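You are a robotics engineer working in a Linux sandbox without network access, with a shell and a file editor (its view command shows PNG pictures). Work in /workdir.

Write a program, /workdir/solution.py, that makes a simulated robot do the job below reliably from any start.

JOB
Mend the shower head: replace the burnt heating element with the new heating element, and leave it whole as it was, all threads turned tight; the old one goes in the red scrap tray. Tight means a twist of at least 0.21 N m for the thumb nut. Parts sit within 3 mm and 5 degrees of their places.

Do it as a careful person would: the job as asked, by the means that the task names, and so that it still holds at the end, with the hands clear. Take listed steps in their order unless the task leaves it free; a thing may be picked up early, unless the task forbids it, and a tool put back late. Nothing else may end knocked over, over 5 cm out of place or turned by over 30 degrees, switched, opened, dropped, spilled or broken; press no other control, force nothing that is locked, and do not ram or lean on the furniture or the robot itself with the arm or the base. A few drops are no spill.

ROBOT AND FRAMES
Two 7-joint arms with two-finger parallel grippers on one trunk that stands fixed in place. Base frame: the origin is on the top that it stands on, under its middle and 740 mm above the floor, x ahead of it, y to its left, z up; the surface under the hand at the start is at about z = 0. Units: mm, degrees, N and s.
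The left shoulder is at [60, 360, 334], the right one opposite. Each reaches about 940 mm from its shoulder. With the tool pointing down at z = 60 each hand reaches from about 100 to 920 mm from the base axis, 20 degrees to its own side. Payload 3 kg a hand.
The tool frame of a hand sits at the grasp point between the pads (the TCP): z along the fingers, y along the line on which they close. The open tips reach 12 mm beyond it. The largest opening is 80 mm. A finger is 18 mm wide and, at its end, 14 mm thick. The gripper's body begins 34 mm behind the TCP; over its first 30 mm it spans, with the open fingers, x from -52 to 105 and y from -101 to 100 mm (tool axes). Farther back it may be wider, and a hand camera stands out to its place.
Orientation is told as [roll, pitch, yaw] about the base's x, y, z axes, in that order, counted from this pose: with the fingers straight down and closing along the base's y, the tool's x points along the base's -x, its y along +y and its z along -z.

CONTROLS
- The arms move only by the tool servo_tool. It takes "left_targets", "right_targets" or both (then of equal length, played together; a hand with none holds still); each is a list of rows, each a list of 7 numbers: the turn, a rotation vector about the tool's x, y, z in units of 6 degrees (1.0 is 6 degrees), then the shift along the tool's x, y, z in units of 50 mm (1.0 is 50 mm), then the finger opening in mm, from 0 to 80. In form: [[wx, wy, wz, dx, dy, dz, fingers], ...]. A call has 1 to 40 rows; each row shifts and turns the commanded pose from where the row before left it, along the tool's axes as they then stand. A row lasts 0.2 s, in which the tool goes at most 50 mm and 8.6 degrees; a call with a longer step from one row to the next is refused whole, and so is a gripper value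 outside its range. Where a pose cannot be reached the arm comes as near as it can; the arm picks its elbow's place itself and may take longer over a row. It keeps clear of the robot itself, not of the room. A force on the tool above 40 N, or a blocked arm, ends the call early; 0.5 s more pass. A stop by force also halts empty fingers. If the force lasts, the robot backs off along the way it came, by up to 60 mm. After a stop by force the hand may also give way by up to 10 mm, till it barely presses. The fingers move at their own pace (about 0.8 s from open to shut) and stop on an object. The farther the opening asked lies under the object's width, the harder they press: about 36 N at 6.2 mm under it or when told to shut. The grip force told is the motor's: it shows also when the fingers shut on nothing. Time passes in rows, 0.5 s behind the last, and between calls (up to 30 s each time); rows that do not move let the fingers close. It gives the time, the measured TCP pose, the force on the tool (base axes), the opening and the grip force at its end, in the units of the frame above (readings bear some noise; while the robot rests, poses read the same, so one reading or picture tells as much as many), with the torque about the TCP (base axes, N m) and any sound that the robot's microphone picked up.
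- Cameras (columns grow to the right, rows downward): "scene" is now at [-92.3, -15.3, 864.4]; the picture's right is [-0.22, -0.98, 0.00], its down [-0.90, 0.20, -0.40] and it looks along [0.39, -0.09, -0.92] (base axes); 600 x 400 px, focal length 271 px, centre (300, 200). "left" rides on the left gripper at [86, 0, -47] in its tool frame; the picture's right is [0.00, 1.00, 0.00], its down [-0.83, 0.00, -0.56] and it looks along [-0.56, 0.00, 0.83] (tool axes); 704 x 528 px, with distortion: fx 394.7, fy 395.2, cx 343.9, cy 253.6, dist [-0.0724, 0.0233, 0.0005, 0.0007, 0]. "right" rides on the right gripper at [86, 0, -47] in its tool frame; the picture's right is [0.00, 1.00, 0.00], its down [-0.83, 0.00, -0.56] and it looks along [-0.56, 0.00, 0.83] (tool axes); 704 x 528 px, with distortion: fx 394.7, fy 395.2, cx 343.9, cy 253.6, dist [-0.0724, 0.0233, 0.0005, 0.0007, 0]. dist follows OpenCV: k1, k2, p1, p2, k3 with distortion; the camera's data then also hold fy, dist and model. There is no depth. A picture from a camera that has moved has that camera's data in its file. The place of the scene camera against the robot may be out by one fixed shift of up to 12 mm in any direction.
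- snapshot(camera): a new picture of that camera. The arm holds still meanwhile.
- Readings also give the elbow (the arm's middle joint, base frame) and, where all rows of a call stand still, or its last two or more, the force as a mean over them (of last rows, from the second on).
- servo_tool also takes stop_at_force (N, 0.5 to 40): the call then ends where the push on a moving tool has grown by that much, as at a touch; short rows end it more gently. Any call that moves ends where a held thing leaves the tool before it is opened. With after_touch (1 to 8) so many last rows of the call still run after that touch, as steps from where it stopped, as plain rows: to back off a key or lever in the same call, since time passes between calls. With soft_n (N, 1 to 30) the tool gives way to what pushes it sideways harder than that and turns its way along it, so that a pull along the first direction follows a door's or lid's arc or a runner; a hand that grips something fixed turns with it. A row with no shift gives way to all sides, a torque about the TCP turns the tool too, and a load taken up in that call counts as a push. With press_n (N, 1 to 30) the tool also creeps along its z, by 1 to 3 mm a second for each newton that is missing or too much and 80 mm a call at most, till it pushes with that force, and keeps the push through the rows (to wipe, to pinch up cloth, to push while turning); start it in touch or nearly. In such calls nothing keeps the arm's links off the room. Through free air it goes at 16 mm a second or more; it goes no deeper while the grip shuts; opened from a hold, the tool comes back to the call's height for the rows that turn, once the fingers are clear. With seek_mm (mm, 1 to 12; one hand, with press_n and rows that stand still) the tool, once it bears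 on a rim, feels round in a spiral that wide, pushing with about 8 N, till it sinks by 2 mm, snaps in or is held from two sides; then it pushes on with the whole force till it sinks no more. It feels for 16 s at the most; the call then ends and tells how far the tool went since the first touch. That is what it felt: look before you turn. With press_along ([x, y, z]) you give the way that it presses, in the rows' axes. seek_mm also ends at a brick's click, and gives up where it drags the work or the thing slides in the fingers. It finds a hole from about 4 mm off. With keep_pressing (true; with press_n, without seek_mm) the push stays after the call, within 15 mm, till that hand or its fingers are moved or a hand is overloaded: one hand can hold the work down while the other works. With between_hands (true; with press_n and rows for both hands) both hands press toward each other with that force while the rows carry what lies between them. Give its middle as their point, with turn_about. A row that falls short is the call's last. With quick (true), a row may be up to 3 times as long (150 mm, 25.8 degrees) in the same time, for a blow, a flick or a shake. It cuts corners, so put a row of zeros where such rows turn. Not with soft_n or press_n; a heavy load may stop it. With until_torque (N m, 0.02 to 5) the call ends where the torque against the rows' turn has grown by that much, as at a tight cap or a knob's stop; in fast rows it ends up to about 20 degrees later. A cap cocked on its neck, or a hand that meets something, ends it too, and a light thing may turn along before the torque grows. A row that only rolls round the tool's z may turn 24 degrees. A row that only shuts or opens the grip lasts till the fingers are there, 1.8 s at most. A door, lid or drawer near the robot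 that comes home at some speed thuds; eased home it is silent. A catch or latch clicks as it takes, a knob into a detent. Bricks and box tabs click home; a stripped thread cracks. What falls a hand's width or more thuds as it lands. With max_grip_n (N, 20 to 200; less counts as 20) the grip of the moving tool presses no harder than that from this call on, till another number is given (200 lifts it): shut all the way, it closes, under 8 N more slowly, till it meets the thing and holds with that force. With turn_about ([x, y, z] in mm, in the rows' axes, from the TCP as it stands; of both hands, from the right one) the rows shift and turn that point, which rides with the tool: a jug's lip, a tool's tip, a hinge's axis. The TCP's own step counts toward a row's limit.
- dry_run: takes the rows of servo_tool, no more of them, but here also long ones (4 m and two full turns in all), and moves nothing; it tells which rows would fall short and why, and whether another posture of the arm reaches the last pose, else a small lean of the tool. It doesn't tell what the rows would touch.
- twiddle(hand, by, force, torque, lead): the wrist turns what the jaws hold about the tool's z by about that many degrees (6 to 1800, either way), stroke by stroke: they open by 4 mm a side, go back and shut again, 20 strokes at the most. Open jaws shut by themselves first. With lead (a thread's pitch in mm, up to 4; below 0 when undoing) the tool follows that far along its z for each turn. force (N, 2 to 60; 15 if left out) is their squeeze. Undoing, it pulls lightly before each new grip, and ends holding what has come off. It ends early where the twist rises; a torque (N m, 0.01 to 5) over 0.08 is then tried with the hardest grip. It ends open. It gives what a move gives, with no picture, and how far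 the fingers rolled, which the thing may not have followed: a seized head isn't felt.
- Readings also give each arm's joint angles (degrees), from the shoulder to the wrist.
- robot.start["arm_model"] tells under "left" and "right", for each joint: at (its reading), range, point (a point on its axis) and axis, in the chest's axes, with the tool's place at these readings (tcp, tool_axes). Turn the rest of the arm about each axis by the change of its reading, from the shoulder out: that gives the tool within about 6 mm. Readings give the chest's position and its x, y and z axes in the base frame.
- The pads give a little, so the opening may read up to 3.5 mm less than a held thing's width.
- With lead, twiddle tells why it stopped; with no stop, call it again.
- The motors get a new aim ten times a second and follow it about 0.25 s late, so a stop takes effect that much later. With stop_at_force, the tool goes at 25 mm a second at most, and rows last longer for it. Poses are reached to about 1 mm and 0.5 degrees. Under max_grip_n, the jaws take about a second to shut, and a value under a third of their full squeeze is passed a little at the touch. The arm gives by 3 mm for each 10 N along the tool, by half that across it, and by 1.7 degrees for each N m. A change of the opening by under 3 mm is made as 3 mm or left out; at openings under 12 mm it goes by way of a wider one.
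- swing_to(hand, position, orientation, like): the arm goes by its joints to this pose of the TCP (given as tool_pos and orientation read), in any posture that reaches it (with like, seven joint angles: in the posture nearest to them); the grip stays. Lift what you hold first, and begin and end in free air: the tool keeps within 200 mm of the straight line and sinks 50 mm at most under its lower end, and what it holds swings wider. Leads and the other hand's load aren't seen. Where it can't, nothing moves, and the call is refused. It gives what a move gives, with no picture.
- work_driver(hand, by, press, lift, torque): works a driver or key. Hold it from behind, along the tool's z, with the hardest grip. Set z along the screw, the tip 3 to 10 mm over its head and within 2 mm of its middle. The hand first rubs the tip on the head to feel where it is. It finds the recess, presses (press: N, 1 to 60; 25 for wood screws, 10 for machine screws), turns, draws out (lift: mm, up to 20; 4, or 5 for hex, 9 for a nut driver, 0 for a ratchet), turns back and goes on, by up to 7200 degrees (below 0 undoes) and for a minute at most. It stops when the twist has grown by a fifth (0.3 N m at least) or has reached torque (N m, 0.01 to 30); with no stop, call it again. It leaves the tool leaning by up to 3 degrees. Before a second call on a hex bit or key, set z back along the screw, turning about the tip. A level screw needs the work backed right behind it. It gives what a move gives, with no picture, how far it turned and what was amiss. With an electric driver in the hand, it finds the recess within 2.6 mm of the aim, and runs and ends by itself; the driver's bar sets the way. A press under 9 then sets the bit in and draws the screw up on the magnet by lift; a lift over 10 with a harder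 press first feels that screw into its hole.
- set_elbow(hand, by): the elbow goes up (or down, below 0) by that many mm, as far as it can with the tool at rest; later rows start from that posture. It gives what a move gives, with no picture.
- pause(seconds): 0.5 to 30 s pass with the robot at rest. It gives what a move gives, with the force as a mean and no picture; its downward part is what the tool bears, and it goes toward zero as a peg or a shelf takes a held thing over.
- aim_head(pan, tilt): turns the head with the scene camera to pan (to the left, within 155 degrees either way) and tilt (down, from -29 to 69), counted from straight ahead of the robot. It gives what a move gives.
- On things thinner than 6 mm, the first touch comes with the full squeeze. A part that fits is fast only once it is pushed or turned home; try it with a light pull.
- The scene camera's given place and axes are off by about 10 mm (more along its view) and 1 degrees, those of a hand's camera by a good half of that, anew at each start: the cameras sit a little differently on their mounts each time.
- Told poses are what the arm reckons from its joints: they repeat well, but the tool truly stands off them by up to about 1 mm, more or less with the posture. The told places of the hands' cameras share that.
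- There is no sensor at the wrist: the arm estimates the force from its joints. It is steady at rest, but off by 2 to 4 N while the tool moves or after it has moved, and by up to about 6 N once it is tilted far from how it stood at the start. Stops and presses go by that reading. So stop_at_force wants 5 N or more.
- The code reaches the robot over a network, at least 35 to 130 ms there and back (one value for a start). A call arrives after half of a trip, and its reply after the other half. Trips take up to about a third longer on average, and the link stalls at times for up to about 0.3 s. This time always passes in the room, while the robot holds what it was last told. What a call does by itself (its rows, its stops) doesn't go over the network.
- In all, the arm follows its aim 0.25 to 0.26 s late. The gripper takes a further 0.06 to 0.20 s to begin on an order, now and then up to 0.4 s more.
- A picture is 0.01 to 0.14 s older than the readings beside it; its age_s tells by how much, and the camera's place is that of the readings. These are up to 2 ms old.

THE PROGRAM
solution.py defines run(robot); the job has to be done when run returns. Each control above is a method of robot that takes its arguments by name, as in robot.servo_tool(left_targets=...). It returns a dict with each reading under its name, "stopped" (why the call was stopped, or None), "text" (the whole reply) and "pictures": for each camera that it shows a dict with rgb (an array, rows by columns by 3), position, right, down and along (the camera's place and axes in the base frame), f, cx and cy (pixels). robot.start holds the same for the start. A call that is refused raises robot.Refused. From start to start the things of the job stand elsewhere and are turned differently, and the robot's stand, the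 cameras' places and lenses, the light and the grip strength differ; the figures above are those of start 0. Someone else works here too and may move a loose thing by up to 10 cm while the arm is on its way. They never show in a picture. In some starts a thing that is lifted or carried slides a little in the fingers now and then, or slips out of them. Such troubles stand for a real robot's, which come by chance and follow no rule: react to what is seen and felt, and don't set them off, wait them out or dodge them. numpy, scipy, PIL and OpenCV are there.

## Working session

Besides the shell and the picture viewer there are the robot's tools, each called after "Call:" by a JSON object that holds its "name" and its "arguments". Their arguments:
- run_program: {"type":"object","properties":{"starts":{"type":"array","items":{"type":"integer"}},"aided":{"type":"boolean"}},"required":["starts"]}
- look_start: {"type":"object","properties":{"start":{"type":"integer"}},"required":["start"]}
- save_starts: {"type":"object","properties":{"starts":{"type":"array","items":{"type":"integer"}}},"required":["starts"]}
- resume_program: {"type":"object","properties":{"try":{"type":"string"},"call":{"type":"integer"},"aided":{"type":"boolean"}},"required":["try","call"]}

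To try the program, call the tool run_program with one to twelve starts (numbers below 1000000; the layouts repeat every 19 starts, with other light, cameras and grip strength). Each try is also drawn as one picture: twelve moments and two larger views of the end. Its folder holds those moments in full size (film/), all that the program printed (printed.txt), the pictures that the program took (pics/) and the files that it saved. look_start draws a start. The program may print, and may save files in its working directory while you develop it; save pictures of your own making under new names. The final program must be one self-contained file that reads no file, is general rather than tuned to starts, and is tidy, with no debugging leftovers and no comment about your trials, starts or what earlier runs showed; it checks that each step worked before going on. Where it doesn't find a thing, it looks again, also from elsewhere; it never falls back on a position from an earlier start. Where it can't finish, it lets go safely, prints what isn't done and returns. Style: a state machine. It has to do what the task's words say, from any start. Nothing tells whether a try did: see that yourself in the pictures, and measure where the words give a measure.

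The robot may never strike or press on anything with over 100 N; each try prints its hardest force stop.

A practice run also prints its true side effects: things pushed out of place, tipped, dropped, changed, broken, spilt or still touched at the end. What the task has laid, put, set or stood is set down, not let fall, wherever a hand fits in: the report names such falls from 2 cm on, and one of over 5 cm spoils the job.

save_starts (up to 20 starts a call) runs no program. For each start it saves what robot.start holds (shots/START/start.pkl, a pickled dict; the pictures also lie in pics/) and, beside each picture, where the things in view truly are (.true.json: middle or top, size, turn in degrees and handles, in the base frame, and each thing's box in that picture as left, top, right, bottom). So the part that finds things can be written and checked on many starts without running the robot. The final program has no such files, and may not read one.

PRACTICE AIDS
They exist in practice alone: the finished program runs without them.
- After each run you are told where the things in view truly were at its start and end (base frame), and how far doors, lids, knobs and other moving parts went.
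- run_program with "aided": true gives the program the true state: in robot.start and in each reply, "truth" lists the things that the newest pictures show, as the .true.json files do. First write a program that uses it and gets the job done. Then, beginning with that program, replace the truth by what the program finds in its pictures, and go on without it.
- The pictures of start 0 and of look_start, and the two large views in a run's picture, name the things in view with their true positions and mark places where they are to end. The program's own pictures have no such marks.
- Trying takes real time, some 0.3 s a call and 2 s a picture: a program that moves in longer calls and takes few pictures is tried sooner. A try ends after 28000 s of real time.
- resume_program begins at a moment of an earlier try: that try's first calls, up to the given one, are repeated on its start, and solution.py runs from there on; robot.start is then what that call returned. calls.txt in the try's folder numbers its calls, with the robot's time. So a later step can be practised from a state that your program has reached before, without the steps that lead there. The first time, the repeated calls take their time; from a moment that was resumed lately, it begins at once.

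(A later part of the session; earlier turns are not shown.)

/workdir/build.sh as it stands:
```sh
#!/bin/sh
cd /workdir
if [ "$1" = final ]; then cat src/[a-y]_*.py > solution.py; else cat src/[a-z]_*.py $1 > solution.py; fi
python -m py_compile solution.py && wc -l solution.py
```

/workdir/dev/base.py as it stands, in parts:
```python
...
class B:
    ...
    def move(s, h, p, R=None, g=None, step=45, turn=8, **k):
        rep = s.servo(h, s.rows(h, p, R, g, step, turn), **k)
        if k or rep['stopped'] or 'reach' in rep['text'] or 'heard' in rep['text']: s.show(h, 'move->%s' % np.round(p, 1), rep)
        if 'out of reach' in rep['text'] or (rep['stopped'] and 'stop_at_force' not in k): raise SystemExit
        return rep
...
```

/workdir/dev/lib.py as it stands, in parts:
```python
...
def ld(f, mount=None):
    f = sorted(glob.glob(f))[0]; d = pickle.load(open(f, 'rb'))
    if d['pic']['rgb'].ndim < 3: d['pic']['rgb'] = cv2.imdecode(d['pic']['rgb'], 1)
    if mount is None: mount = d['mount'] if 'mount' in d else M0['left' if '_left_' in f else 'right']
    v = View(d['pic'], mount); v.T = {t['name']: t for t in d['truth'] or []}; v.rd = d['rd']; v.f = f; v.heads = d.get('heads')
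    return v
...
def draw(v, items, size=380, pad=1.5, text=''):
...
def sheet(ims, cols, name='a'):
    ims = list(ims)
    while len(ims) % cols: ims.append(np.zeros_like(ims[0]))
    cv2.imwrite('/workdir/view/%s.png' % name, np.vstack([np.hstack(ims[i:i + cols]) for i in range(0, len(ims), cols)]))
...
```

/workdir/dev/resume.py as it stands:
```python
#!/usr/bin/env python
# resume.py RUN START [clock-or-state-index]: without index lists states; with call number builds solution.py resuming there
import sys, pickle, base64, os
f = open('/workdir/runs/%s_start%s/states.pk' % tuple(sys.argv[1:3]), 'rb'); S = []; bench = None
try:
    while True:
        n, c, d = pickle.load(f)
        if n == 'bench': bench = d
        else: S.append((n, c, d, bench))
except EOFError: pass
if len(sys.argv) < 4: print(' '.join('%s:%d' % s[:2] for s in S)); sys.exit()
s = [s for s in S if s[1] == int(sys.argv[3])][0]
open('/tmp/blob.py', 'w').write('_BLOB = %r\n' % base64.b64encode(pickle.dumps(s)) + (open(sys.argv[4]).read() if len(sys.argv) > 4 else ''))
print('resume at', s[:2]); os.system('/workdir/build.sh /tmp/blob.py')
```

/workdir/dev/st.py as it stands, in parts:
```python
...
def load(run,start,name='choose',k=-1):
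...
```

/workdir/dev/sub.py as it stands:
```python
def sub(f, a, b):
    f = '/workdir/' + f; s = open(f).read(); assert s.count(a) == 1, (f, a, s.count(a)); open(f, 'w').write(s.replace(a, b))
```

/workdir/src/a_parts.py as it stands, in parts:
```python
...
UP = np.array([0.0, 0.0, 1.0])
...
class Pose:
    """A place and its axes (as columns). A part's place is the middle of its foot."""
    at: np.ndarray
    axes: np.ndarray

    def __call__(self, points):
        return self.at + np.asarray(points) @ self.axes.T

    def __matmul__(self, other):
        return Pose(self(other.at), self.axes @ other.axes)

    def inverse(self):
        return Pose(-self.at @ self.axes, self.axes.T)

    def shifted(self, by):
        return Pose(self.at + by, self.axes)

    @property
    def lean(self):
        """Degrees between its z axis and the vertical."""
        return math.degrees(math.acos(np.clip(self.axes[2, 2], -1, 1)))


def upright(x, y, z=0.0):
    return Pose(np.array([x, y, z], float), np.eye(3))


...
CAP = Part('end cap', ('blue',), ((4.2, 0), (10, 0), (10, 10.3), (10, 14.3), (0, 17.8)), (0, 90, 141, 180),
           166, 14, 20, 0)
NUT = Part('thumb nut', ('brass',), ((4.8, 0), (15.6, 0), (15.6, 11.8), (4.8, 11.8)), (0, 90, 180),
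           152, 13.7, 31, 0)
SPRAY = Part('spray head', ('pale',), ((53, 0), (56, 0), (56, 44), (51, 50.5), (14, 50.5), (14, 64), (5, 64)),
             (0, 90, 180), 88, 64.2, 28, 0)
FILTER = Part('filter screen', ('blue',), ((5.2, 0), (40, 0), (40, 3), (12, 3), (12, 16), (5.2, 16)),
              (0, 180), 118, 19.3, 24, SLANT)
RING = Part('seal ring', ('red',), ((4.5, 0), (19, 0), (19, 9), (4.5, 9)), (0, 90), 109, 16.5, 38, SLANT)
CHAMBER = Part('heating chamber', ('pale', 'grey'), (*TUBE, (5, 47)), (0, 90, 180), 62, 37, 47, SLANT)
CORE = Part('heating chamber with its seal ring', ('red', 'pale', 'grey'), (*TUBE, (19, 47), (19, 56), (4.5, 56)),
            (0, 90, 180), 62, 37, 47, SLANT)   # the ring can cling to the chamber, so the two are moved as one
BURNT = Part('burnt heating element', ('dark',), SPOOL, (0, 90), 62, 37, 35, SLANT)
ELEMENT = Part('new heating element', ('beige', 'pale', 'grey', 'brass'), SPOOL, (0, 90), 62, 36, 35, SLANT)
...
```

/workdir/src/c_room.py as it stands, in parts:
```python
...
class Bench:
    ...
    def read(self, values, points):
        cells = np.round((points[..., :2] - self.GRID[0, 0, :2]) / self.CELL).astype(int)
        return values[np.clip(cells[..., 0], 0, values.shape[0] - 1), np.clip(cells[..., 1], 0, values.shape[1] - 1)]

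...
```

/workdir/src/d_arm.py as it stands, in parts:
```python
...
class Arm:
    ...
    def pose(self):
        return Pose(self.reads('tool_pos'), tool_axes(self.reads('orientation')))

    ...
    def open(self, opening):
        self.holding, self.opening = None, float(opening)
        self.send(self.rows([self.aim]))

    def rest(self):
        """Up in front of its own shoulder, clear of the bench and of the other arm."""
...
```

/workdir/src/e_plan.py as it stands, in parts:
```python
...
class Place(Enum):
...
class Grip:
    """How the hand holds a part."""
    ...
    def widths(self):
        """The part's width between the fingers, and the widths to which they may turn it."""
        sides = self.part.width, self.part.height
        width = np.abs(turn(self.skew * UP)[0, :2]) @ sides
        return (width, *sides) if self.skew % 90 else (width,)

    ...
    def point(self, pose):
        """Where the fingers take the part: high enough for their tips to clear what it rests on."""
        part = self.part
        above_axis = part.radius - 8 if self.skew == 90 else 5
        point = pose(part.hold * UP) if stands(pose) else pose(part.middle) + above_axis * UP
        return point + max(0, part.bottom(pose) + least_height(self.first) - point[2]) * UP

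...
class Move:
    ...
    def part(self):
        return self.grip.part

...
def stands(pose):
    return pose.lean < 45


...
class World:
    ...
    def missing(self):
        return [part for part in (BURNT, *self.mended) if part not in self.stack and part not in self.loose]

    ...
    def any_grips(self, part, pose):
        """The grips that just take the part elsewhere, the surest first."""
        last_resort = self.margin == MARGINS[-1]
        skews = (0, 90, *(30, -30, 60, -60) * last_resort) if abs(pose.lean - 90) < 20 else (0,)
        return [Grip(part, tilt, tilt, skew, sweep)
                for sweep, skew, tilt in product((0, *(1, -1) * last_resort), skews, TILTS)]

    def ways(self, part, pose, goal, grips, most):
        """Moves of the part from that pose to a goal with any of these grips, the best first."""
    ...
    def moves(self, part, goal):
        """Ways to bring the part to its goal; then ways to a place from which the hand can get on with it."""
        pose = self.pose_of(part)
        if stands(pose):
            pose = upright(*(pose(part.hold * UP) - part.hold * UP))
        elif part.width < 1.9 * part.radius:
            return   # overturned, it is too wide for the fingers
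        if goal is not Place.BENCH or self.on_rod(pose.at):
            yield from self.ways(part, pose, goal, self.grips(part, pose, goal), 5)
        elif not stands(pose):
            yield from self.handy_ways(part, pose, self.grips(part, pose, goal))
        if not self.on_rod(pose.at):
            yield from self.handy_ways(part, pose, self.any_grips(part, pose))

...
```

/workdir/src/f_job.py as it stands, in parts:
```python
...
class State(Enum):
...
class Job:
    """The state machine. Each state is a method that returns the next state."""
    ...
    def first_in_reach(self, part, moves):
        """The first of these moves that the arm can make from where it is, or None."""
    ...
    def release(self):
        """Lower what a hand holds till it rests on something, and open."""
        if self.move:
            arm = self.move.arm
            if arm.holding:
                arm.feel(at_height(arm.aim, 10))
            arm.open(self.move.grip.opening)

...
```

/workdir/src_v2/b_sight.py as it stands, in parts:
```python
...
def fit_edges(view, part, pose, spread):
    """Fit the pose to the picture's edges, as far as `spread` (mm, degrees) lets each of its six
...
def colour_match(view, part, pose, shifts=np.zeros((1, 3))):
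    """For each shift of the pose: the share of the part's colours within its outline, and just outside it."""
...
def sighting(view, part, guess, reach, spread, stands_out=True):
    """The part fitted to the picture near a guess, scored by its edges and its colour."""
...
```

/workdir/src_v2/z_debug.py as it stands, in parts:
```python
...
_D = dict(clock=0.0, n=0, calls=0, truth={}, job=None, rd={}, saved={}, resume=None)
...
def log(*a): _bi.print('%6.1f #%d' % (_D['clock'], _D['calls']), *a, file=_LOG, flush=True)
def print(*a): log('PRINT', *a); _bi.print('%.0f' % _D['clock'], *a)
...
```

Call:
{"name": "run_program", "arguments": {"starts": [117,118,119,120,121,122,123,124,125,126,127,128], "aided": true}}

```text
start 117: the program ran to its end; ended at 833 s after 439 calls; force stops 0; side effects: none; picture: runs/079_start117/film.png
truly, at the start (base frame, mm): heating element middle [384.0, 307.0, 21.0], turned 61.0 degrees; spray head middle [220.0, 40.0, 120.0], turned -90.0 degrees; thumb nut middle [220.0, 40.0, 158.0], turned -90.0 degrees; end cap middle [220.0, 40.0, 175.0], turned -90.0 degrees; scrap top [270.0, -260.0, 4.0], turned -90.0 degrees; washer tin middle [590.0, 500.0, 159.0], turned -90.0 degrees; shower leaflet middle [517.0, 11.0, 133.0], turned -84.0 degrees; putty tin middle [590.0, -480.0, 146.0], turned -90.0 degrees
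truly, at the end (base frame, mm): spray head middle [219.0, 40.0, 120.0], turned -86.0 degrees; thumb nut middle [220.0, 40.0, 158.0], turned 19.0 degrees; end cap middle [220.0, 40.0, 175.0], turned -85.0 degrees; burnt heating element middle [258.0, -258.0, 25.0], turned 22.0 degrees; scrap top [270.0, -260.0, 4.0], turned -90.0 degrees
627 thumb nut: it slipped out of the fingers
833 The shower head is mended, and the burnt element lies in the scrap tray.

start 118: the program ran to its end; ended at 775 s after 451 calls; force stops 0; side effects: none; picture: runs/079_start118/film.png
truly, at the start (base frame, mm): heating element middle [170.0, 170.0, 21.0], turned 4.0 degrees; spray head middle [270.0, 40.0, 120.0], turned -90.0 degrees; thumb nut middle [270.0, 40.0, 158.0], turned -90.0 degrees; end cap middle [270.0, 40.0, 175.0], turned -90.0 degrees; scrap top [320.0, -260.0, 4.0], turned -90.0 degrees; washer tin middle [640.0, 500.0, 159.0], turned -90.0 degrees; shower leaflet middle [596.0, 24.0, 133.0], turned -79.0 degrees; putty tin middle [640.0, -480.0, 146.0], turned -90.0 degrees
truly, at the end (base frame, mm): spray head middle [270.0, 39.0, 120.0], turned -80.0 degrees; thumb nut middle [270.0, 40.0, 158.0], turned 121.0 degrees; end cap middle [270.0, 40.0, 175.0], turned -80.0 degrees; burnt heating element middle [314.0, -261.0, 25.0], turned -133.0 degrees; scrap top [320.0, -260.0, 4.0], turned -90.0 degrees
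774 The shower head is mended, and the burnt element lies in the scrap tray.

start 119: the program ran to its end; ended at 865 s after 470 calls; force stops 0; side effects: none; picture: runs/079_start119/film.png
truly, at the start (base frame, mm): heating element middle [302.0, 185.0, 21.0], turned -169.0 degrees; spray head middle [220.0, 40.0, 120.0], turned -90.0 degrees; thumb nut middle [220.0, 40.0, 158.0], turned -90.0 degrees; end cap middle [220.0, 40.0, 175.0], turned -90.0 degrees; scrap top [270.0, -260.0, 4.0], turned -90.0 degrees; putty tin middle [590.0, -480.0, 146.0], turned -90.0 degrees; shower leaflet middle [537.0, 51.0, 133.0], turned -92.0 degrees; washer tin middle [590.0, 500.0, 159.0], turned -90.0 degrees
truly, at the end (base frame, mm): spray head middle [220.0, 41.0, 120.0], turned -90.0 degrees; thumb nut middle [220.0, 40.0, 158.0], turned -80.0 degrees; end cap middle [220.0, 40.0, 175.0], turned -89.0 degrees; burnt heating element middle [266.0, -259.0, 25.0], turned -147.0 degrees; scrap top [270.0, -260.0, 4.0], turned -90.0 degrees
632 thumb nut: the fingers shut to 0 mm
865 The shower head is mended, and the burnt element lies in the scrap tray.

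start 120: the program ran to its end; ended at 750 s after 398 calls; force stops 0; side effects: none; picture: runs/079_start120/film.png
truly, at the start (base frame, mm): heating element middle [250.0, -211.0, 21.0], turned -38.0 degrees; spray head middle [270.0, -110.0, 120.0], turned -90.0 degrees; thumb nut middle [270.0, -110.0, 158.0], turned -90.0 degrees; end cap middle [270.0, -110.0, 175.0], turned -90.0 degrees; scrap top [320.0, -410.0, 4.0], turned -90.0 degrees; shower leaflet middle [585.0, -109.0, 133.0], turned -83.0 degrees; red scrap tray middle [320.0, -410.0, 14.0], turned -90.0 degrees; putty tin middle [640.0, -630.0, 146.0], turned -90.0 degrees
truly, at the end (base frame, mm): spray head middle [270.0, -110.0, 120.0], turned -89.0 degrees; thumb nut middle [270.0, -110.0, 158.0], turned 39.0 degrees; end cap middle [270.0, -110.0, 175.0], turned -65.0 degrees; burnt heating element middle [314.0, -406.0, 25.0], turned -150.0 degrees; scrap top [320.0, -410.0, 4.0], turned -90.0 degrees
750 The shower head is mended, and the burnt element lies in the scrap tray.

start 121: the program ran to its end; ended at 786 s after 447 calls; force stops 1, the hardest at 40 N; side effects: none; picture: runs/079_start121/film.png
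truly, at the start (base frame, mm): heating element middle [84.0, 168.0, 21.0], turned 29.0 degrees; spray head middle [270.0, 90.0, 120.0], turned -90.0 degrees; thumb nut middle [270.0, 90.0, 158.0], turned -90.0 degrees; end cap middle [270.0, 90.0, 175.0], turned -90.0 degrees; scrap top [320.0, -210.0, 4.0], turned -90.0 degrees; shower leaflet middle [543.0, 102.0, 133.0], turned -97.0 degrees; washer tin middle [640.0, 550.0, 159.0], turned -90.0 degrees; putty tin middle [640.0, -430.0, 146.0], turned -90.0 degrees; red scrap tray middle [320.0, -210.0, 14.0], turned -90.0 degrees; grease tin middle [640.0, 680.0, 139.0], turned -90.0 degrees
truly, at the end (base frame, mm): filter screen middle [269.0, 90.0, 126.0], turned -76.0 degrees; spray head middle [270.0, 91.0, 120.0], turned -92.0 degrees; thumb nut middle [270.0, 90.0, 158.0], turned -42.0 degrees; end cap middle [270.0, 90.0, 175.0], turned -90.0 degrees; burnt heating element middle [318.0, -198.0, 25.0], turned -170.0 degrees; scrap top [320.0, -210.0, 4.0], turned -90.0 degrees
786 The shower head is mended, and the burnt element lies in the scrap tray.

start 122: the program ran to its end; ended at 781 s after 412 calls; force stops 0; side effects: none; picture: runs/079_start122/film.png
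truly, at the start (base frame, mm): heating element middle [428.0, 202.0, 21.0], turned 119.0 degrees; spray head middle [270.0, -60.0, 120.0], turned -90.0 degrees; thumb nut middle [270.0, -60.0, 158.0], turned -90.0 degrees; end cap middle [270.0, -60.0, 175.0], turned -90.0 degrees; scrap top [320.0, -360.0, 4.0], turned -90.0 degrees; putty tin middle [640.0, -580.0, 146.0], turned -90.0 degrees; shower leaflet middle [573.0, -92.0, 133.0], turned -91.0 degrees; washer tin middle [640.0, 400.0, 159.0], turned -90.0 degrees; red scrap tray middle [320.0, -360.0, 14.0], turned -90.0 degrees
truly, at the end (base frame, mm): heating element middle [270.0, -61.0, 83.0], turned 31.0 degrees; spray head middle [270.0, -60.0, 120.0], turned -102.0 degrees; thumb nut middle [270.0, -60.0, 158.0], turned -35.0 degrees; end cap middle [270.0, -60.0, 175.0], turned -91.0 degrees; burnt heating element middle [317.0, -362.0, 25.0], turned -156.0 degrees; scrap top [320.0, -360.0, 4.0], turned -90.0 degrees
781 The shower head is mended, and the burnt element lies in the scrap tray.

start 123: the program ran to its end; ended at 800 s after 438 calls; force stops 0; side effects: none; picture: runs/079_start123/film.png
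truly, at the start (base frame, mm): heating element middle [319.0, 299.0, 21.0], turned 25.0 degrees; spray head middle [220.0, 40.0, 120.0], turned -90.0 degrees; thumb nut middle [220.0, 40.0, 158.0], turned -90.0 degrees; end cap middle [220.0, 40.0, 175.0], turned -90.0 degrees; scrap top [270.0, -260.0, 4.0], turned -90.0 degrees; washer tin middle [590.0, 500.0, 159.0], turned -90.0 degrees; putty tin middle [590.0, -480.0, 146.0], turned -90.0 degrees; shower leaflet middle [529.0, 11.0, 133.0], turned -92.0 degrees; grease tin middle [590.0, 630.0, 139.0], turned -90.0 degrees
truly, at the end (base frame, mm): spray head middle [220.0, 39.0, 120.0], turned -86.0 degrees; thumb nut middle [220.0, 40.0, 158.0], turned -56.0 degrees; end cap middle [220.0, 40.0, 175.0], turned -90.0 degrees; burnt heating element middle [256.0, -254.0, 25.0], turned 29.0 degrees; scrap top [269.0, -259.0, 4.0], turned -90.0 degrees
800 The shower head is mended, and the burnt element lies in the scrap tray.

start 124: the program ran to its end; ended at 730 s after 390 calls; force stops 1, the hardest at 40 N; side effects: none; picture: runs/079_start124/film.png
truly, at the start (base frame, mm): heating element middle [333.0, 197.0, 21.0], turned -104.0 degrees; spray head middle [270.0, 40.0, 120.0], turned -90.0 degrees; thumb nut middle [270.0, 40.0, 158.0], turned -90.0 degrees; end cap middle [270.0, 40.0, 175.0], turned -90.0 degrees; scrap top [320.0, -260.0, 4.0], turned -90.0 degrees; putty tin middle [640.0, -480.0, 146.0], turned -90.0 degrees; shower leaflet middle [608.0, 37.0, 133.0], turned -84.0 degrees
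truly, at the end (base frame, mm): spray head middle [270.0, 40.0, 120.0], turned -89.0 degrees; thumb nut middle [270.0, 40.0, 158.0], turned 103.0 degrees; end cap middle [270.0, 40.0, 175.0], turned -74.0 degrees; burnt heating element middle [314.0, -253.0, 25.0], turned -133.0 degrees; scrap top [320.0, -260.0, 4.0], turned -90.0 degrees
80 end cap: it slipped out of the fingers
730 The shower head is mended, and the burnt element lies in the scrap tray.

start 125: the program ran to its end; ended at 776 s after 407 calls; force stops 0; side effects: none; picture: runs/079_start125/film.png
truly, at the start (base frame, mm): heating element middle [84.0, 156.0, 21.0], turned -111.0 degrees; spray head middle [220.0, 140.0, 120.0], turned -90.0 degrees; thumb nut middle [220.0, 140.0, 158.0], turned -90.0 degrees; end cap middle [220.0, 140.0, 175.0], turned -90.0 degrees; scrap top [270.0, -160.0, 4.0], turned -90.0 degrees; shower leaflet middle [501.0, 130.0, 133.0], turned -97.0 degrees; washer tin middle [590.0, 600.0, 159.0], turned -90.0 degrees
truly, at the end (base frame, mm): filter screen middle [220.0, 140.0, 126.0], turned -84.0 degrees; spray head middle [379.0, -515.0, 56.0], turned -135.0 degrees; thumb nut middle [290.0, -40.0, 6.0], turned 17.0 degrees; end cap middle [350.0, 20.0, 9.0], turned 176.0 degrees; burnt heating element middle [267.0, -168.0, 25.0], turned -64.0 degrees; scrap top [270.0, -160.0, 4.0], turned -90.0 degrees; putty tin middle [590.0, -380.0, 146.0], turned -90.0 degrees
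481 new heating element: it slipped out of the fingers
763 spray head: it slipped out of the fingers
776 no hand can get at the spray head
776 Given up: no hand can get at the spray head.
776 Not in the head: spray head, thumb nut, end cap

start 126: the program ran to its end; ended at 850 s after 414 calls; force stops 0; side effects: none; picture: runs/079_start126/film.png
truly, at the start (base frame, mm): heating element middle [96.0, 147.0, 21.0], turned -9.0 degrees; spray head middle [270.0, -210.0, 120.0], turned -90.0 degrees; thumb nut middle [270.0, -210.0, 158.0], turned -90.0 degrees; end cap middle [270.0, -210.0, 175.0], turned -90.0 degrees; scrap top [320.0, -510.0, 4.0], turned -90.0 degrees; shower leaflet middle [590.0, -189.0, 133.0], turned -100.0 degrees; washer tin middle [640.0, 250.0, 159.0], turned -90.0 degrees; red scrap tray middle [320.0, -510.0, 14.0], turned -90.0 degrees
truly, at the end (base frame, mm): spray head middle [270.0, -209.0, 120.0], turned -93.0 degrees; thumb nut middle [270.0, -210.0, 158.0], turned -1.0 degrees; end cap middle [270.0, -210.0, 175.0], turned -91.0 degrees; burnt heating element middle [311.0, -495.0, 25.0], turned -153.0 degrees; scrap top [320.0, -510.0, 4.0], turned -90.0 degrees
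850 The shower head is mended, and the burnt element lies in the scrap tray.

start 127: the program ran to its end; ended at 1080 s after 753 calls; force stops 0; side effects: none; picture: runs/079_start127/film.png
truly, at the start (base frame, mm): heating element middle [384.0, 290.0, 21.0], turned -13.0 degrees; spray head middle [270.0, -10.0, 120.0], turned -90.0 degrees; thumb nut middle [270.0, -10.0, 158.0], turned -90.0 degrees; end cap middle [270.0, -10.0, 175.0], turned -90.0 degrees; scrap top [320.0, -310.0, 4.0], turned -90.0 degrees; washer tin middle [640.0, 450.0, 159.0], turned -90.0 degrees; shower leaflet middle [560.0, -9.0, 133.0], turned -92.0 degrees; grease tin middle [640.0, 580.0, 139.0], turned -90.0 degrees; putty tin middle [640.0, -530.0, 146.0], turned -90.0 degrees
truly, at the end (base frame, mm): spray head middle [270.0, -10.0, 120.0], turned -137.0 degrees; thumb nut middle [270.0, -10.0, 158.0], turned -172.0 degrees; end cap middle [270.0, -10.0, 175.0], turned -99.0 degrees; burnt heating element middle [309.0, -303.0, 25.0], turned -172.0 degrees; scrap top [320.0, -310.0, 4.0], turned -90.0 degrees
200 thumb nut: it slipped out of the fingers
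420 heating chamber with its seal ring: it slipped out of the fingers
776 spray head: the fingers shut to 0 mm
1080 The shower head is mended, and the burnt element lies in the scrap tray.

start 128: the program ran to its end; ended at 796 s after 409 calls; force stops 0; side effects: none; picture: runs/079_start128/film.png
truly, at the start (base frame, mm): heating element middle [144.0, -50.0, 21.0], turned 17.0 degrees; spray head middle [270.0, -10.0, 120.0], turned -90.0 degrees; thumb nut middle [270.0, -10.0, 158.0], turned -90.0 degrees; end cap middle [270.0, -10.0, 175.0], turned -90.0 degrees; scrap top [320.0, -310.0, 4.0], turned -90.0 degrees; putty tin middle [640.0, -530.0, 146.0], turned -90.0 degrees; shower leaflet middle [598.0, -4.0, 133.0], turned -93.0 degrees; red scrap tray middle [320.0, -310.0, 14.0], turned -90.0 degrees
truly, at the end (base frame, mm): spray head middle [270.0, -10.0, 120.0], turned -89.0 degrees; thumb nut middle [270.0, -10.0, 158.0], turned 97.0 degrees; end cap middle [270.0, -10.0, 175.0], turned 28.0 degrees; burnt heating element middle [315.0, -311.0, 25.0], turned -139.0 degrees; scrap top [320.0, -310.0, 4.0], turned -90.0 degrees
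796 The shower head is mended, and the burnt element lies in the scrap tray.
```

```bash
cd /workdir; python dev/audit.py 079
```

```text
079_start117 62/0 (off 0.5) 62/0 ring109/0 118/0 88/0 Tz0.46 152/0 snap 166/0 
       thumb nut: it slipped out of the fingers 627.2  [CARRY] at [129.5, 181.0, 77.4] ->  [129.0, 180.0, 6.0] foot 0.0 tilt 0
079_start118 62/0 (off 1.3) 62/0 ring109/0 118/0 88/0 Tz0.47 152/0 snap 166/0
079_start119 62/0 (off 0.9) 62/0 ring109/0 118/0 88/0 Tz0.59 152/0 snap 166/0 
       thumb nut: the fingers shut to 0 mm 631.7  [GRASP] at [309.9, 280.8, 14.1] ->  [226.0, 291.0, 6.0] foot 0.0 tilt 0
079_start120 62/0 (off 1.1) 62/0 ring109/0 118/0 88/0 Tz0.27 152/0 snap 166/0
079_start121 62/0 (off 0.4) 62/0 ring109/0 118/0 88/0 Tz0.25 152/0 snap 166/0
079_start122 62/0 (off 0.2) 62/0 ring109/0 118/0 88/0 Tz0.57 152/0 snap 166/0
079_start123 62/0 (off 0.3) 62/0 ring109/0 118/0 88/0 Tz0.44 152/0 snap 166/0
079_start124 62/0 (off 1.1) 62/0 ring109/0 118/0 88/0 Tz0.05 152/0 snap 166/0 
       end cap: it slipped out of the fingers  79.8  [SET_DOWN] at [430.5, -199.5, 44.0] ->  [426.0, -194.0, 9.0] foot 0.0 tilt 0
079_start125 62/0 (off 1.4) 62/0 ring109/0 118/0 
       new heating element: it slipped out of the fingers 481.2  [CARRY] at [409.5, -218.9, 139.6] ->  [400.0, -260.0, 16.0] foot -7.0 tilt 90 
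       spray head: it slipped out of the fingers 762.6  [CARRY] at [410.3, -438.9, 204.4] ->  [379.0, -515.0, 56.0] foot -9.0 tilt 90 
       no hand can get at the spray head 775.7  [CHOOSE] at [379.4, -360.3, 539.7] ->  
       Given up: no hand can get at the spray head. 775.7  [GIVE_UP] at [379.4, -360.3, 539.7] ->  
       Not in the head: spray head, thumb nut, end cap 775.7  [GIVE_UP] at [379.4, -360.3, 539.7] -> 
079_start126 62/0 (off 0.9) 62/0 ring109/0 118/0 88/0 Tz0.31 152/0 snap 166/0
079_start127 62/0 (off 0.9) 62/0 ring109/0 118/0 88/0 Tz0.54 152/0 snap 166/0 
       thumb nut: it slipped out of the fingers 200.3  [CARRY] at [269.9, -11.0, 191.4] ->  [270.0, -10.0, 165.0] foot 159.0 tilt 0 
       heating chamber with its seal ring: it slipped out of the f 419.5  [CARRY] at [269.5, -11.7, 167.5] ->  [270.0, -11.0, 86.0] foot 62.0 tilt 0 
       spray head: the fingers shut to 0 mm 776.1  [GRASP] at [450.9, -440.2, 64.1] ->  [486.0, -357.0, 32.0] foot 0.0 tilt 0
079_start128 62/0 (off 0.6) 62/0 ring109/0 118/0 88/0 Tz0.34 152/0 snap 166/0
```

```bash
cd /workdir; dev/lg 079 125 748 777 170; grep -E "40 N|stopped" runs/079_start12[14]/log.txt | grep -v "grown\|stop_at_force.*touch\|until_torque" | cut -c1-250 | tail -5; cat > /tmp/j.py <<'E'
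exec(open('/workdir/dev/st.py').read())
job=load('079',125,'choose',-1); w=job.world; pose=w.loose[SPRAY]; print(pose(SPRAY.middle),pose.axes[:,2])
v=ld(sorted(glob.glob('/workdir/runs/079_start125/my*t_search*'))[-1]); print(v.f,v.T['spray head'])
sheet([draw(v,[(SPRAY,pose)],size=340,pad=1.6),draw(v,[(SPRAY,pose)],size=340,pad=4)],2)
E
python /tmp/j.py
```

```text
 751.7 #387 r 15 p [410.9,-439.0,139.1] o [0.5,-0.1,-12.8] F [0.1,-1.1,2.9] Tz 0.28 gap 45.1 
 751.7 #388 find_nozzles [ 410.9 -439.9 -0.9] lean 0.06 n 126
 751.7 #388 find_nozzles [ 410.9 -439.9 -0.9] lean 0.06 n 126
 751.7 #388 find_nozzles None
 751.7 #388 find_nozzles None
 751.7 #388 find_nozzles None
 751.7 #388 find_nozzles None
 751.7 #388 find_nozzles None
 751.7 #388 find_nozzles None
 751.7 #388 find_nozzles None
 751.7 #388 best spray head [ 410.6 -439.9 32. ] lean 0 0.99 | [ 409.1 -438. 32. ] lean 180 0.49 TRUE [412.0,-440.0,32.0] foot 0.0 tilt 0
 751.7 #388 GRASP spray head
 756.1 #389 r 17 {'saf': 10} p [411.2,-438.3,74.3] o [0.0,-0.2,-12.8] F [0.5,-0.4,2.4] Tz 0.21 gap 45.1 
 757.9 #390 r 6 {'saf': 10} p [411.4,-438.1,64.1] o [0.0,-0.2,-12.8] F [-1.3,-0.5,1.8] Tz 0.42 gap 45.1 
 759.0 #391 r 1 {'max_grip_n': 200} p [411.3,-438.1,64.1] o [0.0,-0.2,-12.8] F [-1.4,-0.6,1.9] Tz 0.39 gap 28.0 
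 759.0 #391 CARRY spray head
 760.8 #392 r 6 p [410.7,-438.2,75.9] o [0.0,-0.2,-12.8] F [-0.4,-1.3,-0.6] Tz -0.04 gap 28.0 
 762.6 #393 r 14 p [410.3,-438.9,204.4] o [0.0,-0.3,-12.8] F [-0.2,0.3,0.6] Tz 0.0 gap 0.0 heard: thud / stopped in row 7 (right hand): the held thing left the tool; 
 762.6 #393 PRINT spray head: it slipped out of the fingers
 762.6 #393 BACK_OFF spray head
 763.9 #394 r 1 p [410.2,-439.0,204.4] o [0.0,-0.2,-12.8] F [-0.2,0.1,0.8] Tz 0.11 gap 44.4 
 763.9 #394 LOOK_ROUND spray head
 765.3 #396 r 4 p [410.1,-438.9,224.9] o [0.0,-0.3,-12.8] F [0.7,-0.6,2.0] Tz 0.0 gap 44.4 
 767.9 #398 r 10 p [380.0,-359.8,540.0] o [-0.2,0.1,0.1] F [0.0,0.1,2.0] Tz 0.11 gap 79.4 
 768.6 #399 swing r [380.2,-360.0,539.6] [-0.3,-40.3,0.3,124.8,0.0,95.6,-0.1] 
 768.6 #400 CHOOSE 
 768.6 #400 SEARCH 
 772.0 #403 r 10 p [410.6,-438.7,249.4] o [-0.1,30.3,-12.8] F [0.0,-0.8,1.4] Tz 0.33 gap 79.4 
 772.0 #404 find_nozzles None
 772.0 #404 find_nozzles None
 772.0 #404 find_nozzles None
 772.0 #404 find_nozzles None
 772.0 #404 find_nozzles None
 772.0 #404 find_nozzles None
 772.0 #404 find_nozzles None
 772.0 #404 find_nozzles None
 772.0 #404 best spray head [ 378.5 -516.1 56. ] lean 90 1.02 | [ 377.4 -513.8 32. ] lean 180 0.31 TRUE [379.0,-515.0,56.0] foot -9.0 tilt 90
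 772.0 #404 best spray head [ 378.5 -516.1 56. ] lean 90 1.02 | [ 377.4 -513.8 32. ] lean 180 0.31 TRUE [379.0,-515.0,56.0] foot -9.0 tilt 90
 772.0 #404 CHOOSE 
 774.9 #406 r 9 p [379.4,-360.3,539.7] o [-0.1,-0.2,-0.1] F [0.3,-1.1,0.7] Tz 0.08 gap 79.4 
 775.7 #407 swing r [380.3,-360.3,540.1] [-0.4,-40.5,0.2,125.0,0.1,95.4,-0.1] 
 775.7 #407 PRINT no hand can get at the spray head
 775.7 #407 GIVE_UP 
 775.7 #407 PRINT Given up: no hand can get at the spray head.
 775.7 #407 PRINT Not in the head: spray head,thumb nut,end cap
runs/079_start121/log.txt: 629.5 #357     r 3 {'press_n': 8, 'seek_mm': 4} p [269.7, 89.5, 173.6] o [-0.2, 0.2, 63.6] F [-0.1, -2.0, 0.7] Tz 0.05 gap 30.7 the right tool went since the first touch: [0.0, 0.0, -0.2] / stopped in row 3 (right hand): it
runs/079_start124/log.txt:  79.8 #48     l 40 {'stop_at_force': 8} p [430.5, -199.5, 44.0] o [0.1, 0.2, -11.8] F [-1.7, -0.9, 0.3] Tz 0.17 gap 0.0 stopped in row 40 (left hand): the held thing left the tool; the commanded pose is now the measured one
runs/079_start124/log.txt: 470.0 #244     l 3 {'press_n': 8, 'seek_mm': 4} p [271.2, 39.6, 98.9] o [-0.5, 47.0, -57.5] F [-3.2, -1.9, -2.6] Tz -0.28 gap 46.1 the left tool went since the first touch: [1.4, 0.4, -44.4] / stopped in row 3 (left hand): 
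runs/079_start124/log.txt: 552.1 #288     l 3 {'press_n': 8, 'seek_mm': 4} p [269.5, 40.8, 152.2] o [0.1, 0.0, -57.1] F [-2.0, -2.3, -1.2] Tz 0.12 gap 28.7 the left tool went since the first touch: [0.5, 1.0, -16.4] / stopped in row 3 (left hand): th
runs/079_start124/log.txt: 715.8 #379     l 3 {'press_n': 8, 'seek_mm': 4} p [268.8, 40.5, 181.7] o [0.2, -0.6, -56.6] F [0.2, 0.6, 1.2] Tz -0.04 gap 18.6 the left tool went since the first touch: [-1.1, 0.0, 0.1] / stopped in row 3 (left hand): it s
[ 378.51 -516.06   56.  ] [ 0.71 -0.71  0.  ]
/workdir/runs/079_start125/my049_right_search_.pkl {'name': 'spray head', 'centre': [379.0, -515.0, 56.0], 'size': [112.0, 112.0, 64.0], 'yaw': -135.0, 'tilt': 90, 'foot_top_z': [-9.0, 121.0]}
```

View /workdir/view/a.png

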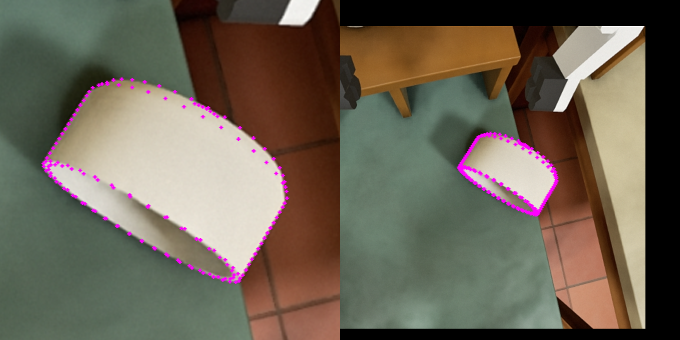

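```bash
cd /workdir; python - <<'E'
import sys; sys.path.insert(0,'dev')
from sub import sub
sub('src/a_parts.py','''    @property
    def symmetric(self):''','''    @property
    def wide(self):
        """Whether the fingers can span only its hub."""
        return self.width < self.radius

    @property
    def symmetric(self):''')
sub('src/e_plan.py','''        above_axis = part.radius - 8 if self.skew == 90 else 5
        point = pose(part.hold * UP) if stands(pose) else pose(part.middle) + above_axis * UP
''','''        if stands(pose):
            point = pose(part.hold * UP)
        elif self.skew == 90:
            point = pose(part.middle) + (part.radius - 8) * UP
        else:
            point = pose((part.hold + 3) * UP) if part.wide else pose(part.middle) + 5 * UP
''')
sub('src/e_plan.py',"return (width, *sides) if self.skew % 90 else (width,)","return (width, *sides) if self.skew else (width,)")
sub('src/e_plan.py','''        skews = (0, 90, *(30, -30, 60, -60) * last_resort) if abs(pose.lean - 90) < 20 else (0,)
''','''        skews = (0,)
        if abs(pose.lean - 90) < 20:
            skews = (90,) if part.wide else (0, 90, *(30, -30, 60, -60) * last_resort)
''')
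sub('src/e_plan.py','''        elif part.width < 1.9 * part.radius:
            return   # overturned, it is too wide for the fingers
''','''        elif part.wide and pose.lean > 135:
            return   # it lies on its hub
''')
E
python - <<'E'
exec(open('/workdir/dev/lib.py').read())
print([(p.name,p.wide) for p in (CAP,NUT,SPRAY,FILTER,RING,CHAMBER,CORE,BURNT,ELEMENT)])
E
python dev/resume.py 079 125 404
```

```text
[('end cap', False), ('thumb nut', False), ('spray head', True), ('filter screen', True), ('seal ring', False), ('heating chamber', False), ('heating chamber with its seal ring', False), ('burnt heating element', False), ('new heating element', False)]
1766 solution.py
resume at ('choose', 404)
```

Call:
{"name": "resume_program", "arguments": {"try": "runs/079_start125", "call": 404, "aided": true}}

```text
start 125: the program ran to its end; ended at 1036 s after 150 calls; force stops 0; side effects: none; picture: runs/080_start125/film.png
truly, at the start (base frame, mm): heating element middle [84.0, 156.0, 21.0], turned -111.0 degrees; spray head middle [220.0, 140.0, 120.0], turned -90.0 degrees; thumb nut middle [220.0, 140.0, 158.0], turned -90.0 degrees; end cap middle [220.0, 140.0, 175.0], turned -90.0 degrees; scrap top [270.0, -160.0, 4.0], turned -90.0 degrees; shower leaflet middle [501.0, 130.0, 133.0], turned -97.0 degrees; washer tin middle [590.0, 600.0, 159.0], turned -90.0 degrees
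truly, at the end (base frame, mm): spray head middle [220.0, 140.0, 120.0], turned -85.0 degrees; thumb nut middle [220.0, 140.0, 158.0], turned -11.0 degrees; end cap middle [220.0, 140.0, 175.0], turned -89.0 degrees; burnt heating element middle [267.0, -168.0, 25.0], turned -64.0 degrees; scrap top [270.0, -160.0, 4.0], turned -90.0 degrees; putty tin middle [590.0, -380.0, 146.0], turned -90.0 degrees
1036 The shower head is mended, and the burnt element lies in the scrap tray.
```

```bash
cd /workdir; sed -i "s/^_spy('find_nozzles.*$//" src/z_debug.py; grep -v find_nozzles runs/080_start125/log.txt | grep -E "move|max_grip|best|PRINT|leant" | sed -E "s/\{'max_grip_n': 200\}//; s/ F \[[^]]*\] Tz [-0-9.]*//" | cut -c1-170 | head -24
```

```text
 778.4 #417   move spray head BENCH right [ 377.1 -514.6  104. ] [47.  70.9] -> [270. 340. 104.] [  47. -120.] cost 1294 cpu 0.7
 783.6 #419    best spray head [ 403.6 -442.6   32. ] lean 0 0.68 | [ 382.7 -458.1   56. ] lean 90 0.48 TRUE [405.0, -441.0, 32.0] foot 0.0 tilt 0
 789.2 #425   move spray head ROD right [ 403.6 -442.6   64.2] [0. 0.] -> [219.1 139.4 152.2] [0. 0.] cost 1021 cpu 0.1
 793.3 #427    best spray head [ 403.8 -442.    32. ] lean 0 0.97 | [ 402.8 -440.3   32. ] lean 180 0.52 TRUE [405.0, -441.0, 32.0] foot 0.0 tilt 0
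 800.6 #430     r 1  p [403.5, -442.8, 64.5] o [0.0, 0.0, -13.5] gap 27.6 
 847.5 #447    best spray head [218.6 138.8 119.5] lean 0 0.98 | [219.  139.2 129.4] lean 1 0.50 TRUE [220.0, 140.0, 120.0] foot 88.0 tilt 0
 853.7 #452   move thumb nut ROD right [288.3 -40.8  13.7] [  0. -15.] -> [219.1 139.4 165.7] [0. 0.] cost 352 cpu 0.1
 858.9 #454    best thumb nut [288.6 -40.7   5.9] lean 0 0.95 | [284.1 -47.2  15.6] lean 90 0.65 TRUE [290.0, -40.0, 6.0] foot 0.0 tilt 0
 866.5 #457     r 1  p [288.0, -40.7, 14.2] o [0.0, 0.0, 39.5] gap 29.0 
 887.4 #469     r 1 {'max_grip_n': 28.0} p [220.4, 139.8, 173.9] o [-0.2, -0.1, -152.8] gap 29.0 
 897.0 #474     r 1 {'max_grip_n': 28.0} p [219.7, 139.7, 172.9] o [0.1, 0.1, -152.8] gap 29.0 
 905.6 #479     r 1 {'max_grip_n': 28.0} p [220.3, 139.8, 171.6] o [0.0, -0.2, -152.8] gap 29.0 
 916.5 #484     r 1 {'max_grip_n': 28.0} p [220.2, 139.7, 170.3] o [-0.1, 0.0, -152.8] gap 29.0 
 925.2 #489     r 1 {'max_grip_n': 28.0} p [220.6, 139.9, 169.3] o [0.0, 0.0, -152.7] gap 29.0 
 936.5 #494     r 1 {'max_grip_n': 28.0} p [220.1, 139.9, 167.2] o [0.0, -0.1, -152.9] gap 29.0 
 946.9 #499     r 1 {'max_grip_n': 28.0} p [220.6, 139.9, 166.6] o [0.1, 0.1, -152.6] gap 29.0 
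 955.5 #504     r 1 {'max_grip_n': 28.0} p [219.9, 139.8, 166.6] o [0.1, 0.2, -152.6] gap 29.0 
 966.5 #509     r 1 {'max_grip_n': 28.0} p [219.8, 139.5, 166.9] o [0.0, 0.2, -152.7] gap 29.0 
 972.2 #514     r 1 {'max_grip_n': 28.0} p [220.1, 139.5, 166.9] o [0.0, 0.2, 117.4] gap 31.1 
 980.9 #525    best thumb nut [218.6 139.6 157.8] lean 0 0.97 | [218.4 138.2 160.5] lean 0 0.81 TRUE [220.0, 140.0, 158.0] foot 152.0 tilt 0
 987.9 #530   move end cap ROD right [349.   19.3  14. ] [  0. -75.] -> [219.1 139.4 180. ] [0. 0.] cost 521 cpu 0.1
 993.6 #532    best end cap [348.9  19.6   8.9] lean 0 1.02 | [348.9  19.3  10.5] lean 141 0.90 TRUE [350.0, 20.0, 9.0] foot 0.0 tilt 0
1001.0 #535     r 1  p [348.4, 19.4, 14.5] o [0.2, 0.2, -22.2] gap 18.5 
1029.0 #550    best end cap [218.7 138.9 174.6] lean 0 1.09 | [218.2 137.1 177.4] lean 0 0.91 TRUE [220.0, 140.0, 175.0] foot 166.0 tilt 0
```

```bash
cd /workdir; grep -B1 "move spray head ROD" runs/079_start12[02]/log.txt | cut -c1-170; cat > dev/p_wheel.py <<'E'

_STEPS = [(-25,50),(50,-25),(-25,50),(50,-25)]
_choose = Job.choose
def _probe(self):
    _D['job'] = self; self.move = None; self.rest(); w = self.world; self.efforts.clear(); self.troubles.clear()
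    _D['k'] = _D.get('k', 0) + 1
    if _D['k'] > 20: return State.END
    if w.missing() or not stands(w.loose[SPRAY]): return _choose(self)
    while _STEPS:
        a, b = _STEPS.pop(0); w.margin = 6.0
        self.move = self.first_in_reach(SPRAY, w.ways(SPRAY, upright(*w.loose[SPRAY].at[:2]), Place.BENCH, [Grip(SPRAY, a, b)], 10))
        log('PROBE', a, b, self.move and self.move.release.at)
        if self.move: return State.APPROACH
    return State.END
Job.choose = _probe
E
```

```text
runs/079_start120/log.txt- 542.0 #286 CHOOSE 
runs/079_start120/log.txt: 542.0 #287   move spray head ROD left [450.7 240.3  64.2] [0. 0.] -> [ 270.3 -109.7  152.2] [0. 0.] cost 393 cpu 0.1
--
runs/079_start122/log.txt- 544.1 #282 CHOOSE 
runs/079_start122/log.txt: 544.1 #283   move spray head ROD right [ 449.4 -521.4   64.2] [0. 0.] -> [269.3 -61.1 152.2] [0. 0.] cost 569 cpu 0.1
```

```bash
cd /workdir; python dev/resume.py 079 120 286 dev/p_wheel.py; cat > dev/mv <<'E'
#!/bin/sh
grep -E "PROBE|  move|max_grip|best|PRINT|leant" /workdir/runs/$1_start$2/log.txt | sed -E "s/.*max_grip.* gap ([0-9.]*).*/ gap \1/; s/^ *[0-9.]+ #[0-9]+ +best .{0,12} (\[[^]]*\]) lean ([0-9]+) ([0-9.]+).* TRUE/ \2,\3 T/; s/ foot \S+//; s/\.0//g; s/cost.*//" | awk '/PROBE|move/{printf "\n"} {gsub(/  +/," "); printf "%s |", $0}' | cut -c1-300; echo
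E
chmod +x dev/mv
```

```text
1781 solution.py
resume at ('choose', 286)
```

Call:
{"name": "resume_program", "arguments": {"try": "runs/079_start120", "call": 286, "aided": true}}

```text
start 120: the program ran to its end; ended at 801 s after 176 calls; force stops 0; side effects: none; picture: runs/081_start120/film.png
truly, at the start (base frame, mm): heating element middle [250.0, -211.0, 21.0], turned -38.0 degrees; spray head middle [270.0, -110.0, 120.0], turned -90.0 degrees; thumb nut middle [270.0, -110.0, 158.0], turned -90.0 degrees; end cap middle [270.0, -110.0, 175.0], turned -90.0 degrees; scrap top [320.0, -410.0, 4.0], turned -90.0 degrees; shower leaflet middle [585.0, -109.0, 133.0], turned -83.0 degrees; red scrap tray middle [320.0, -410.0, 14.0], turned -90.0 degrees; putty tin middle [640.0, -630.0, 146.0], turned -90.0 degrees
truly, at the end (base frame, mm): heating chamber middle [270.0, -110.0, 86.0], turned -92.0 degrees; seal ring middle [271.0, -110.0, 114.0], turned -92.0 degrees; filter screen middle [270.0, -109.0, 126.0], turned -90.0 degrees; spray head middle [188.0, 55.0, 55.0], turned -34.0 degrees; thumb nut middle [390.0, -260.0, 6.0], turned 65.0 degrees; end cap middle [310.0, -279.0, 9.0], turned -78.0 degrees; burnt heating element middle [314.0, -406.0, 25.0], turned -150.0 degrees; scrap top [320.0, -410.0, 4.0], turned -90.0 degrees
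583 spray head: it is not where it was
606 spray head: it is not where it was
629 spray head: it is not where it was
652 spray head: it is not where it was
676 spray head: it is not where it was
699 spray head: it is not where it was
724 spray head: it is not where it was
748 spray head: it is not where it was
771 spray head: it is not where it was
794 spray head: it is not where it was
```

```bash
cd /workdir; dev/mv 081 120
```

```text
 0 #287 PROBE -25 50 [210. 80. 70.6] | 0,0.85 T [450, 240, 32] tilt 0 | gap 28 | 90,0.78 T [188, 55, 55] tilt 90 |
 576.4 #307 move spray head BENCH left [207.8 85.7 56. ] [-25. -61.2] -> [290. 200. 79.4] [50. 0.]  | 90,0.56 T [188, 55, 55] tilt 90 | 582.6 #309 PRINT spray head: it is not where it was | 90,16 T [188, 55, 55] tilt 90 | 90,16 T [188, 55, 55] tilt 90 |
 600 #323 move spray head BENCH left [208.5 84.7 56. ] [-25. -62.5] -> [270. 200. 79.4] [50. 0.]  | 90,0.59 T [188, 55, 55] tilt 90 | 605.8 #325 PRINT spray head: it is not where it was | 90,16 T [188, 55, 55] tilt 90 | 90,16 T [188, 55, 55] tilt 90 |
 623 #339 move spray head BENCH left [208.1 84.7 56. ] [-25. -62.3] -> [270. 200. 79.4] [50. 0.]  | 90,0.60 T [188, 55, 55] tilt 90 | 629 #341 PRINT spray head: it is not where it was | 90,19 T [188, 55, 55] tilt 90 | 90,19 T [188, 55, 55] tilt 90 |
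 646.2 #355 move spray head BENCH left [208.1 84.8 56. ] [-25. -62.3] -> [270. 200. 79.4] [50. 0.]  | 90,0.59 T [188, 55, 55] tilt 90 | 652.2 #357 PRINT spray head: it is not where it was | 90,18 T [188, 55, 55] tilt 90 | 90,18 T [188, 55, 55] tilt 90 |
 669.6 #371 move spray head BENCH left [208.6 85.1 56. ] [-25. -62.5] -> [290. 200. 79.4] [50. 0.]  | 90,0.59 T [188, 55, 55] tilt 90 | 675.7 #373 PRINT spray head: it is not where it was | 90,16 T [188, 55, 55] tilt 90 | 90,16 T [188, 55, 55] tilt 90 |
 692.9 #387 move spray head BENCH left [208.3 85. 56. ] [-25. -62.5] -> [270. 200. 79.4] [50. 0.]  | 90,0.59 T [188, 55, 55] tilt 90 | 699 #389 PRINT spray head: it is not where it was | 90,0.80 T [188, 55, 55] tilt 90 | 90,12 T [188, 55, 55] tilt 90 | 90,12 T [188, 55, 55] tilt 90 |
 718.4 #406 move spray head BENCH left [208.3 84.9 56. ] [-25. -62.3] -> [270. 200. 79.4] [50. 0.]  | 90,0.56 T [188, 55, 55] tilt 90 | 724.4 #408 PRINT spray head: it is not where it was | 90,17 T [188, 55, 55] tilt 90 | 90,17 T [188, 55, 55] tilt 90 |
 741.7 #422 move spray head BENCH left [207.7 84.6 56. ] [-25. -62.3] -> [270. 200. 79.4] [50. 0.]  | 90,0.56 T [188, 55, 55] tilt 90 | 747.8 #424 PRINT spray head: it is not where it was | 90,15 T [188, 55, 55] tilt 90 | 90,15 T [188, 55, 55] tilt 90 |
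 764.9 #438 move spray head BENCH left [208.3 84.7 56. ] [-25. -62.4] -> [270. 200. 79.4] [50. 0.]  | 90,0.61 T [188, 55, 55] tilt 90 | 771 #440 PRINT spray head: it is not where it was | 90,18 T [188, 55, 55] tilt 90 | 90,18 T [188, 55, 55] tilt 90 |
 788.2 #454 move spray head BENCH left [208.2 84.7 56. ] [-25. -62.2] -> [270. 200. 79.4] [50. 0.]  | 90,0.58 T [188, 55, 55] tilt 90 | 794.2 #456 PRINT spray head: it is not where it was |
```

```bash
cd /workdir; cat > /tmp/k.py <<'E'
exec(open('/workdir/dev/st.py').read())
job=load('081',120,'approach',-1); w=job.world; pose=w.loose[SPRAY]
ims=[]
for f in (sorted(glob.glob('/workdir/runs/081_start120/my*approach*'))[-1],sorted(glob.glob('/workdir/runs/081_start120/my*let_go*'))[-1]):
    v=ld(f); s=sighting(v,SPRAY,pose,9,(3,3,0,0,0,10)); print(s.score,fit_edges(v,SPRAY,pose,(3,3,0,0,0,10))[1],colour_match(v,SPRAY,s.pose),s.pose.at-pose.at)
    ims.append(draw(v,[(SPRAY,s.pose)],size=400,pad=1.8))
sheet(ims,2)
E
python /tmp/k.py
```

```text
0.5805304885214689 0.5469387755102041 [array([0.1], dtype=float32), array([0.14], dtype=float32)] [-0.55 -0.54 -0.  ]
0.7703320128330285 0.5182481751824818 [array([0.91], dtype=float32), array([0.05], dtype=float32)] [ 0.65  0.33 -0.  ]
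```

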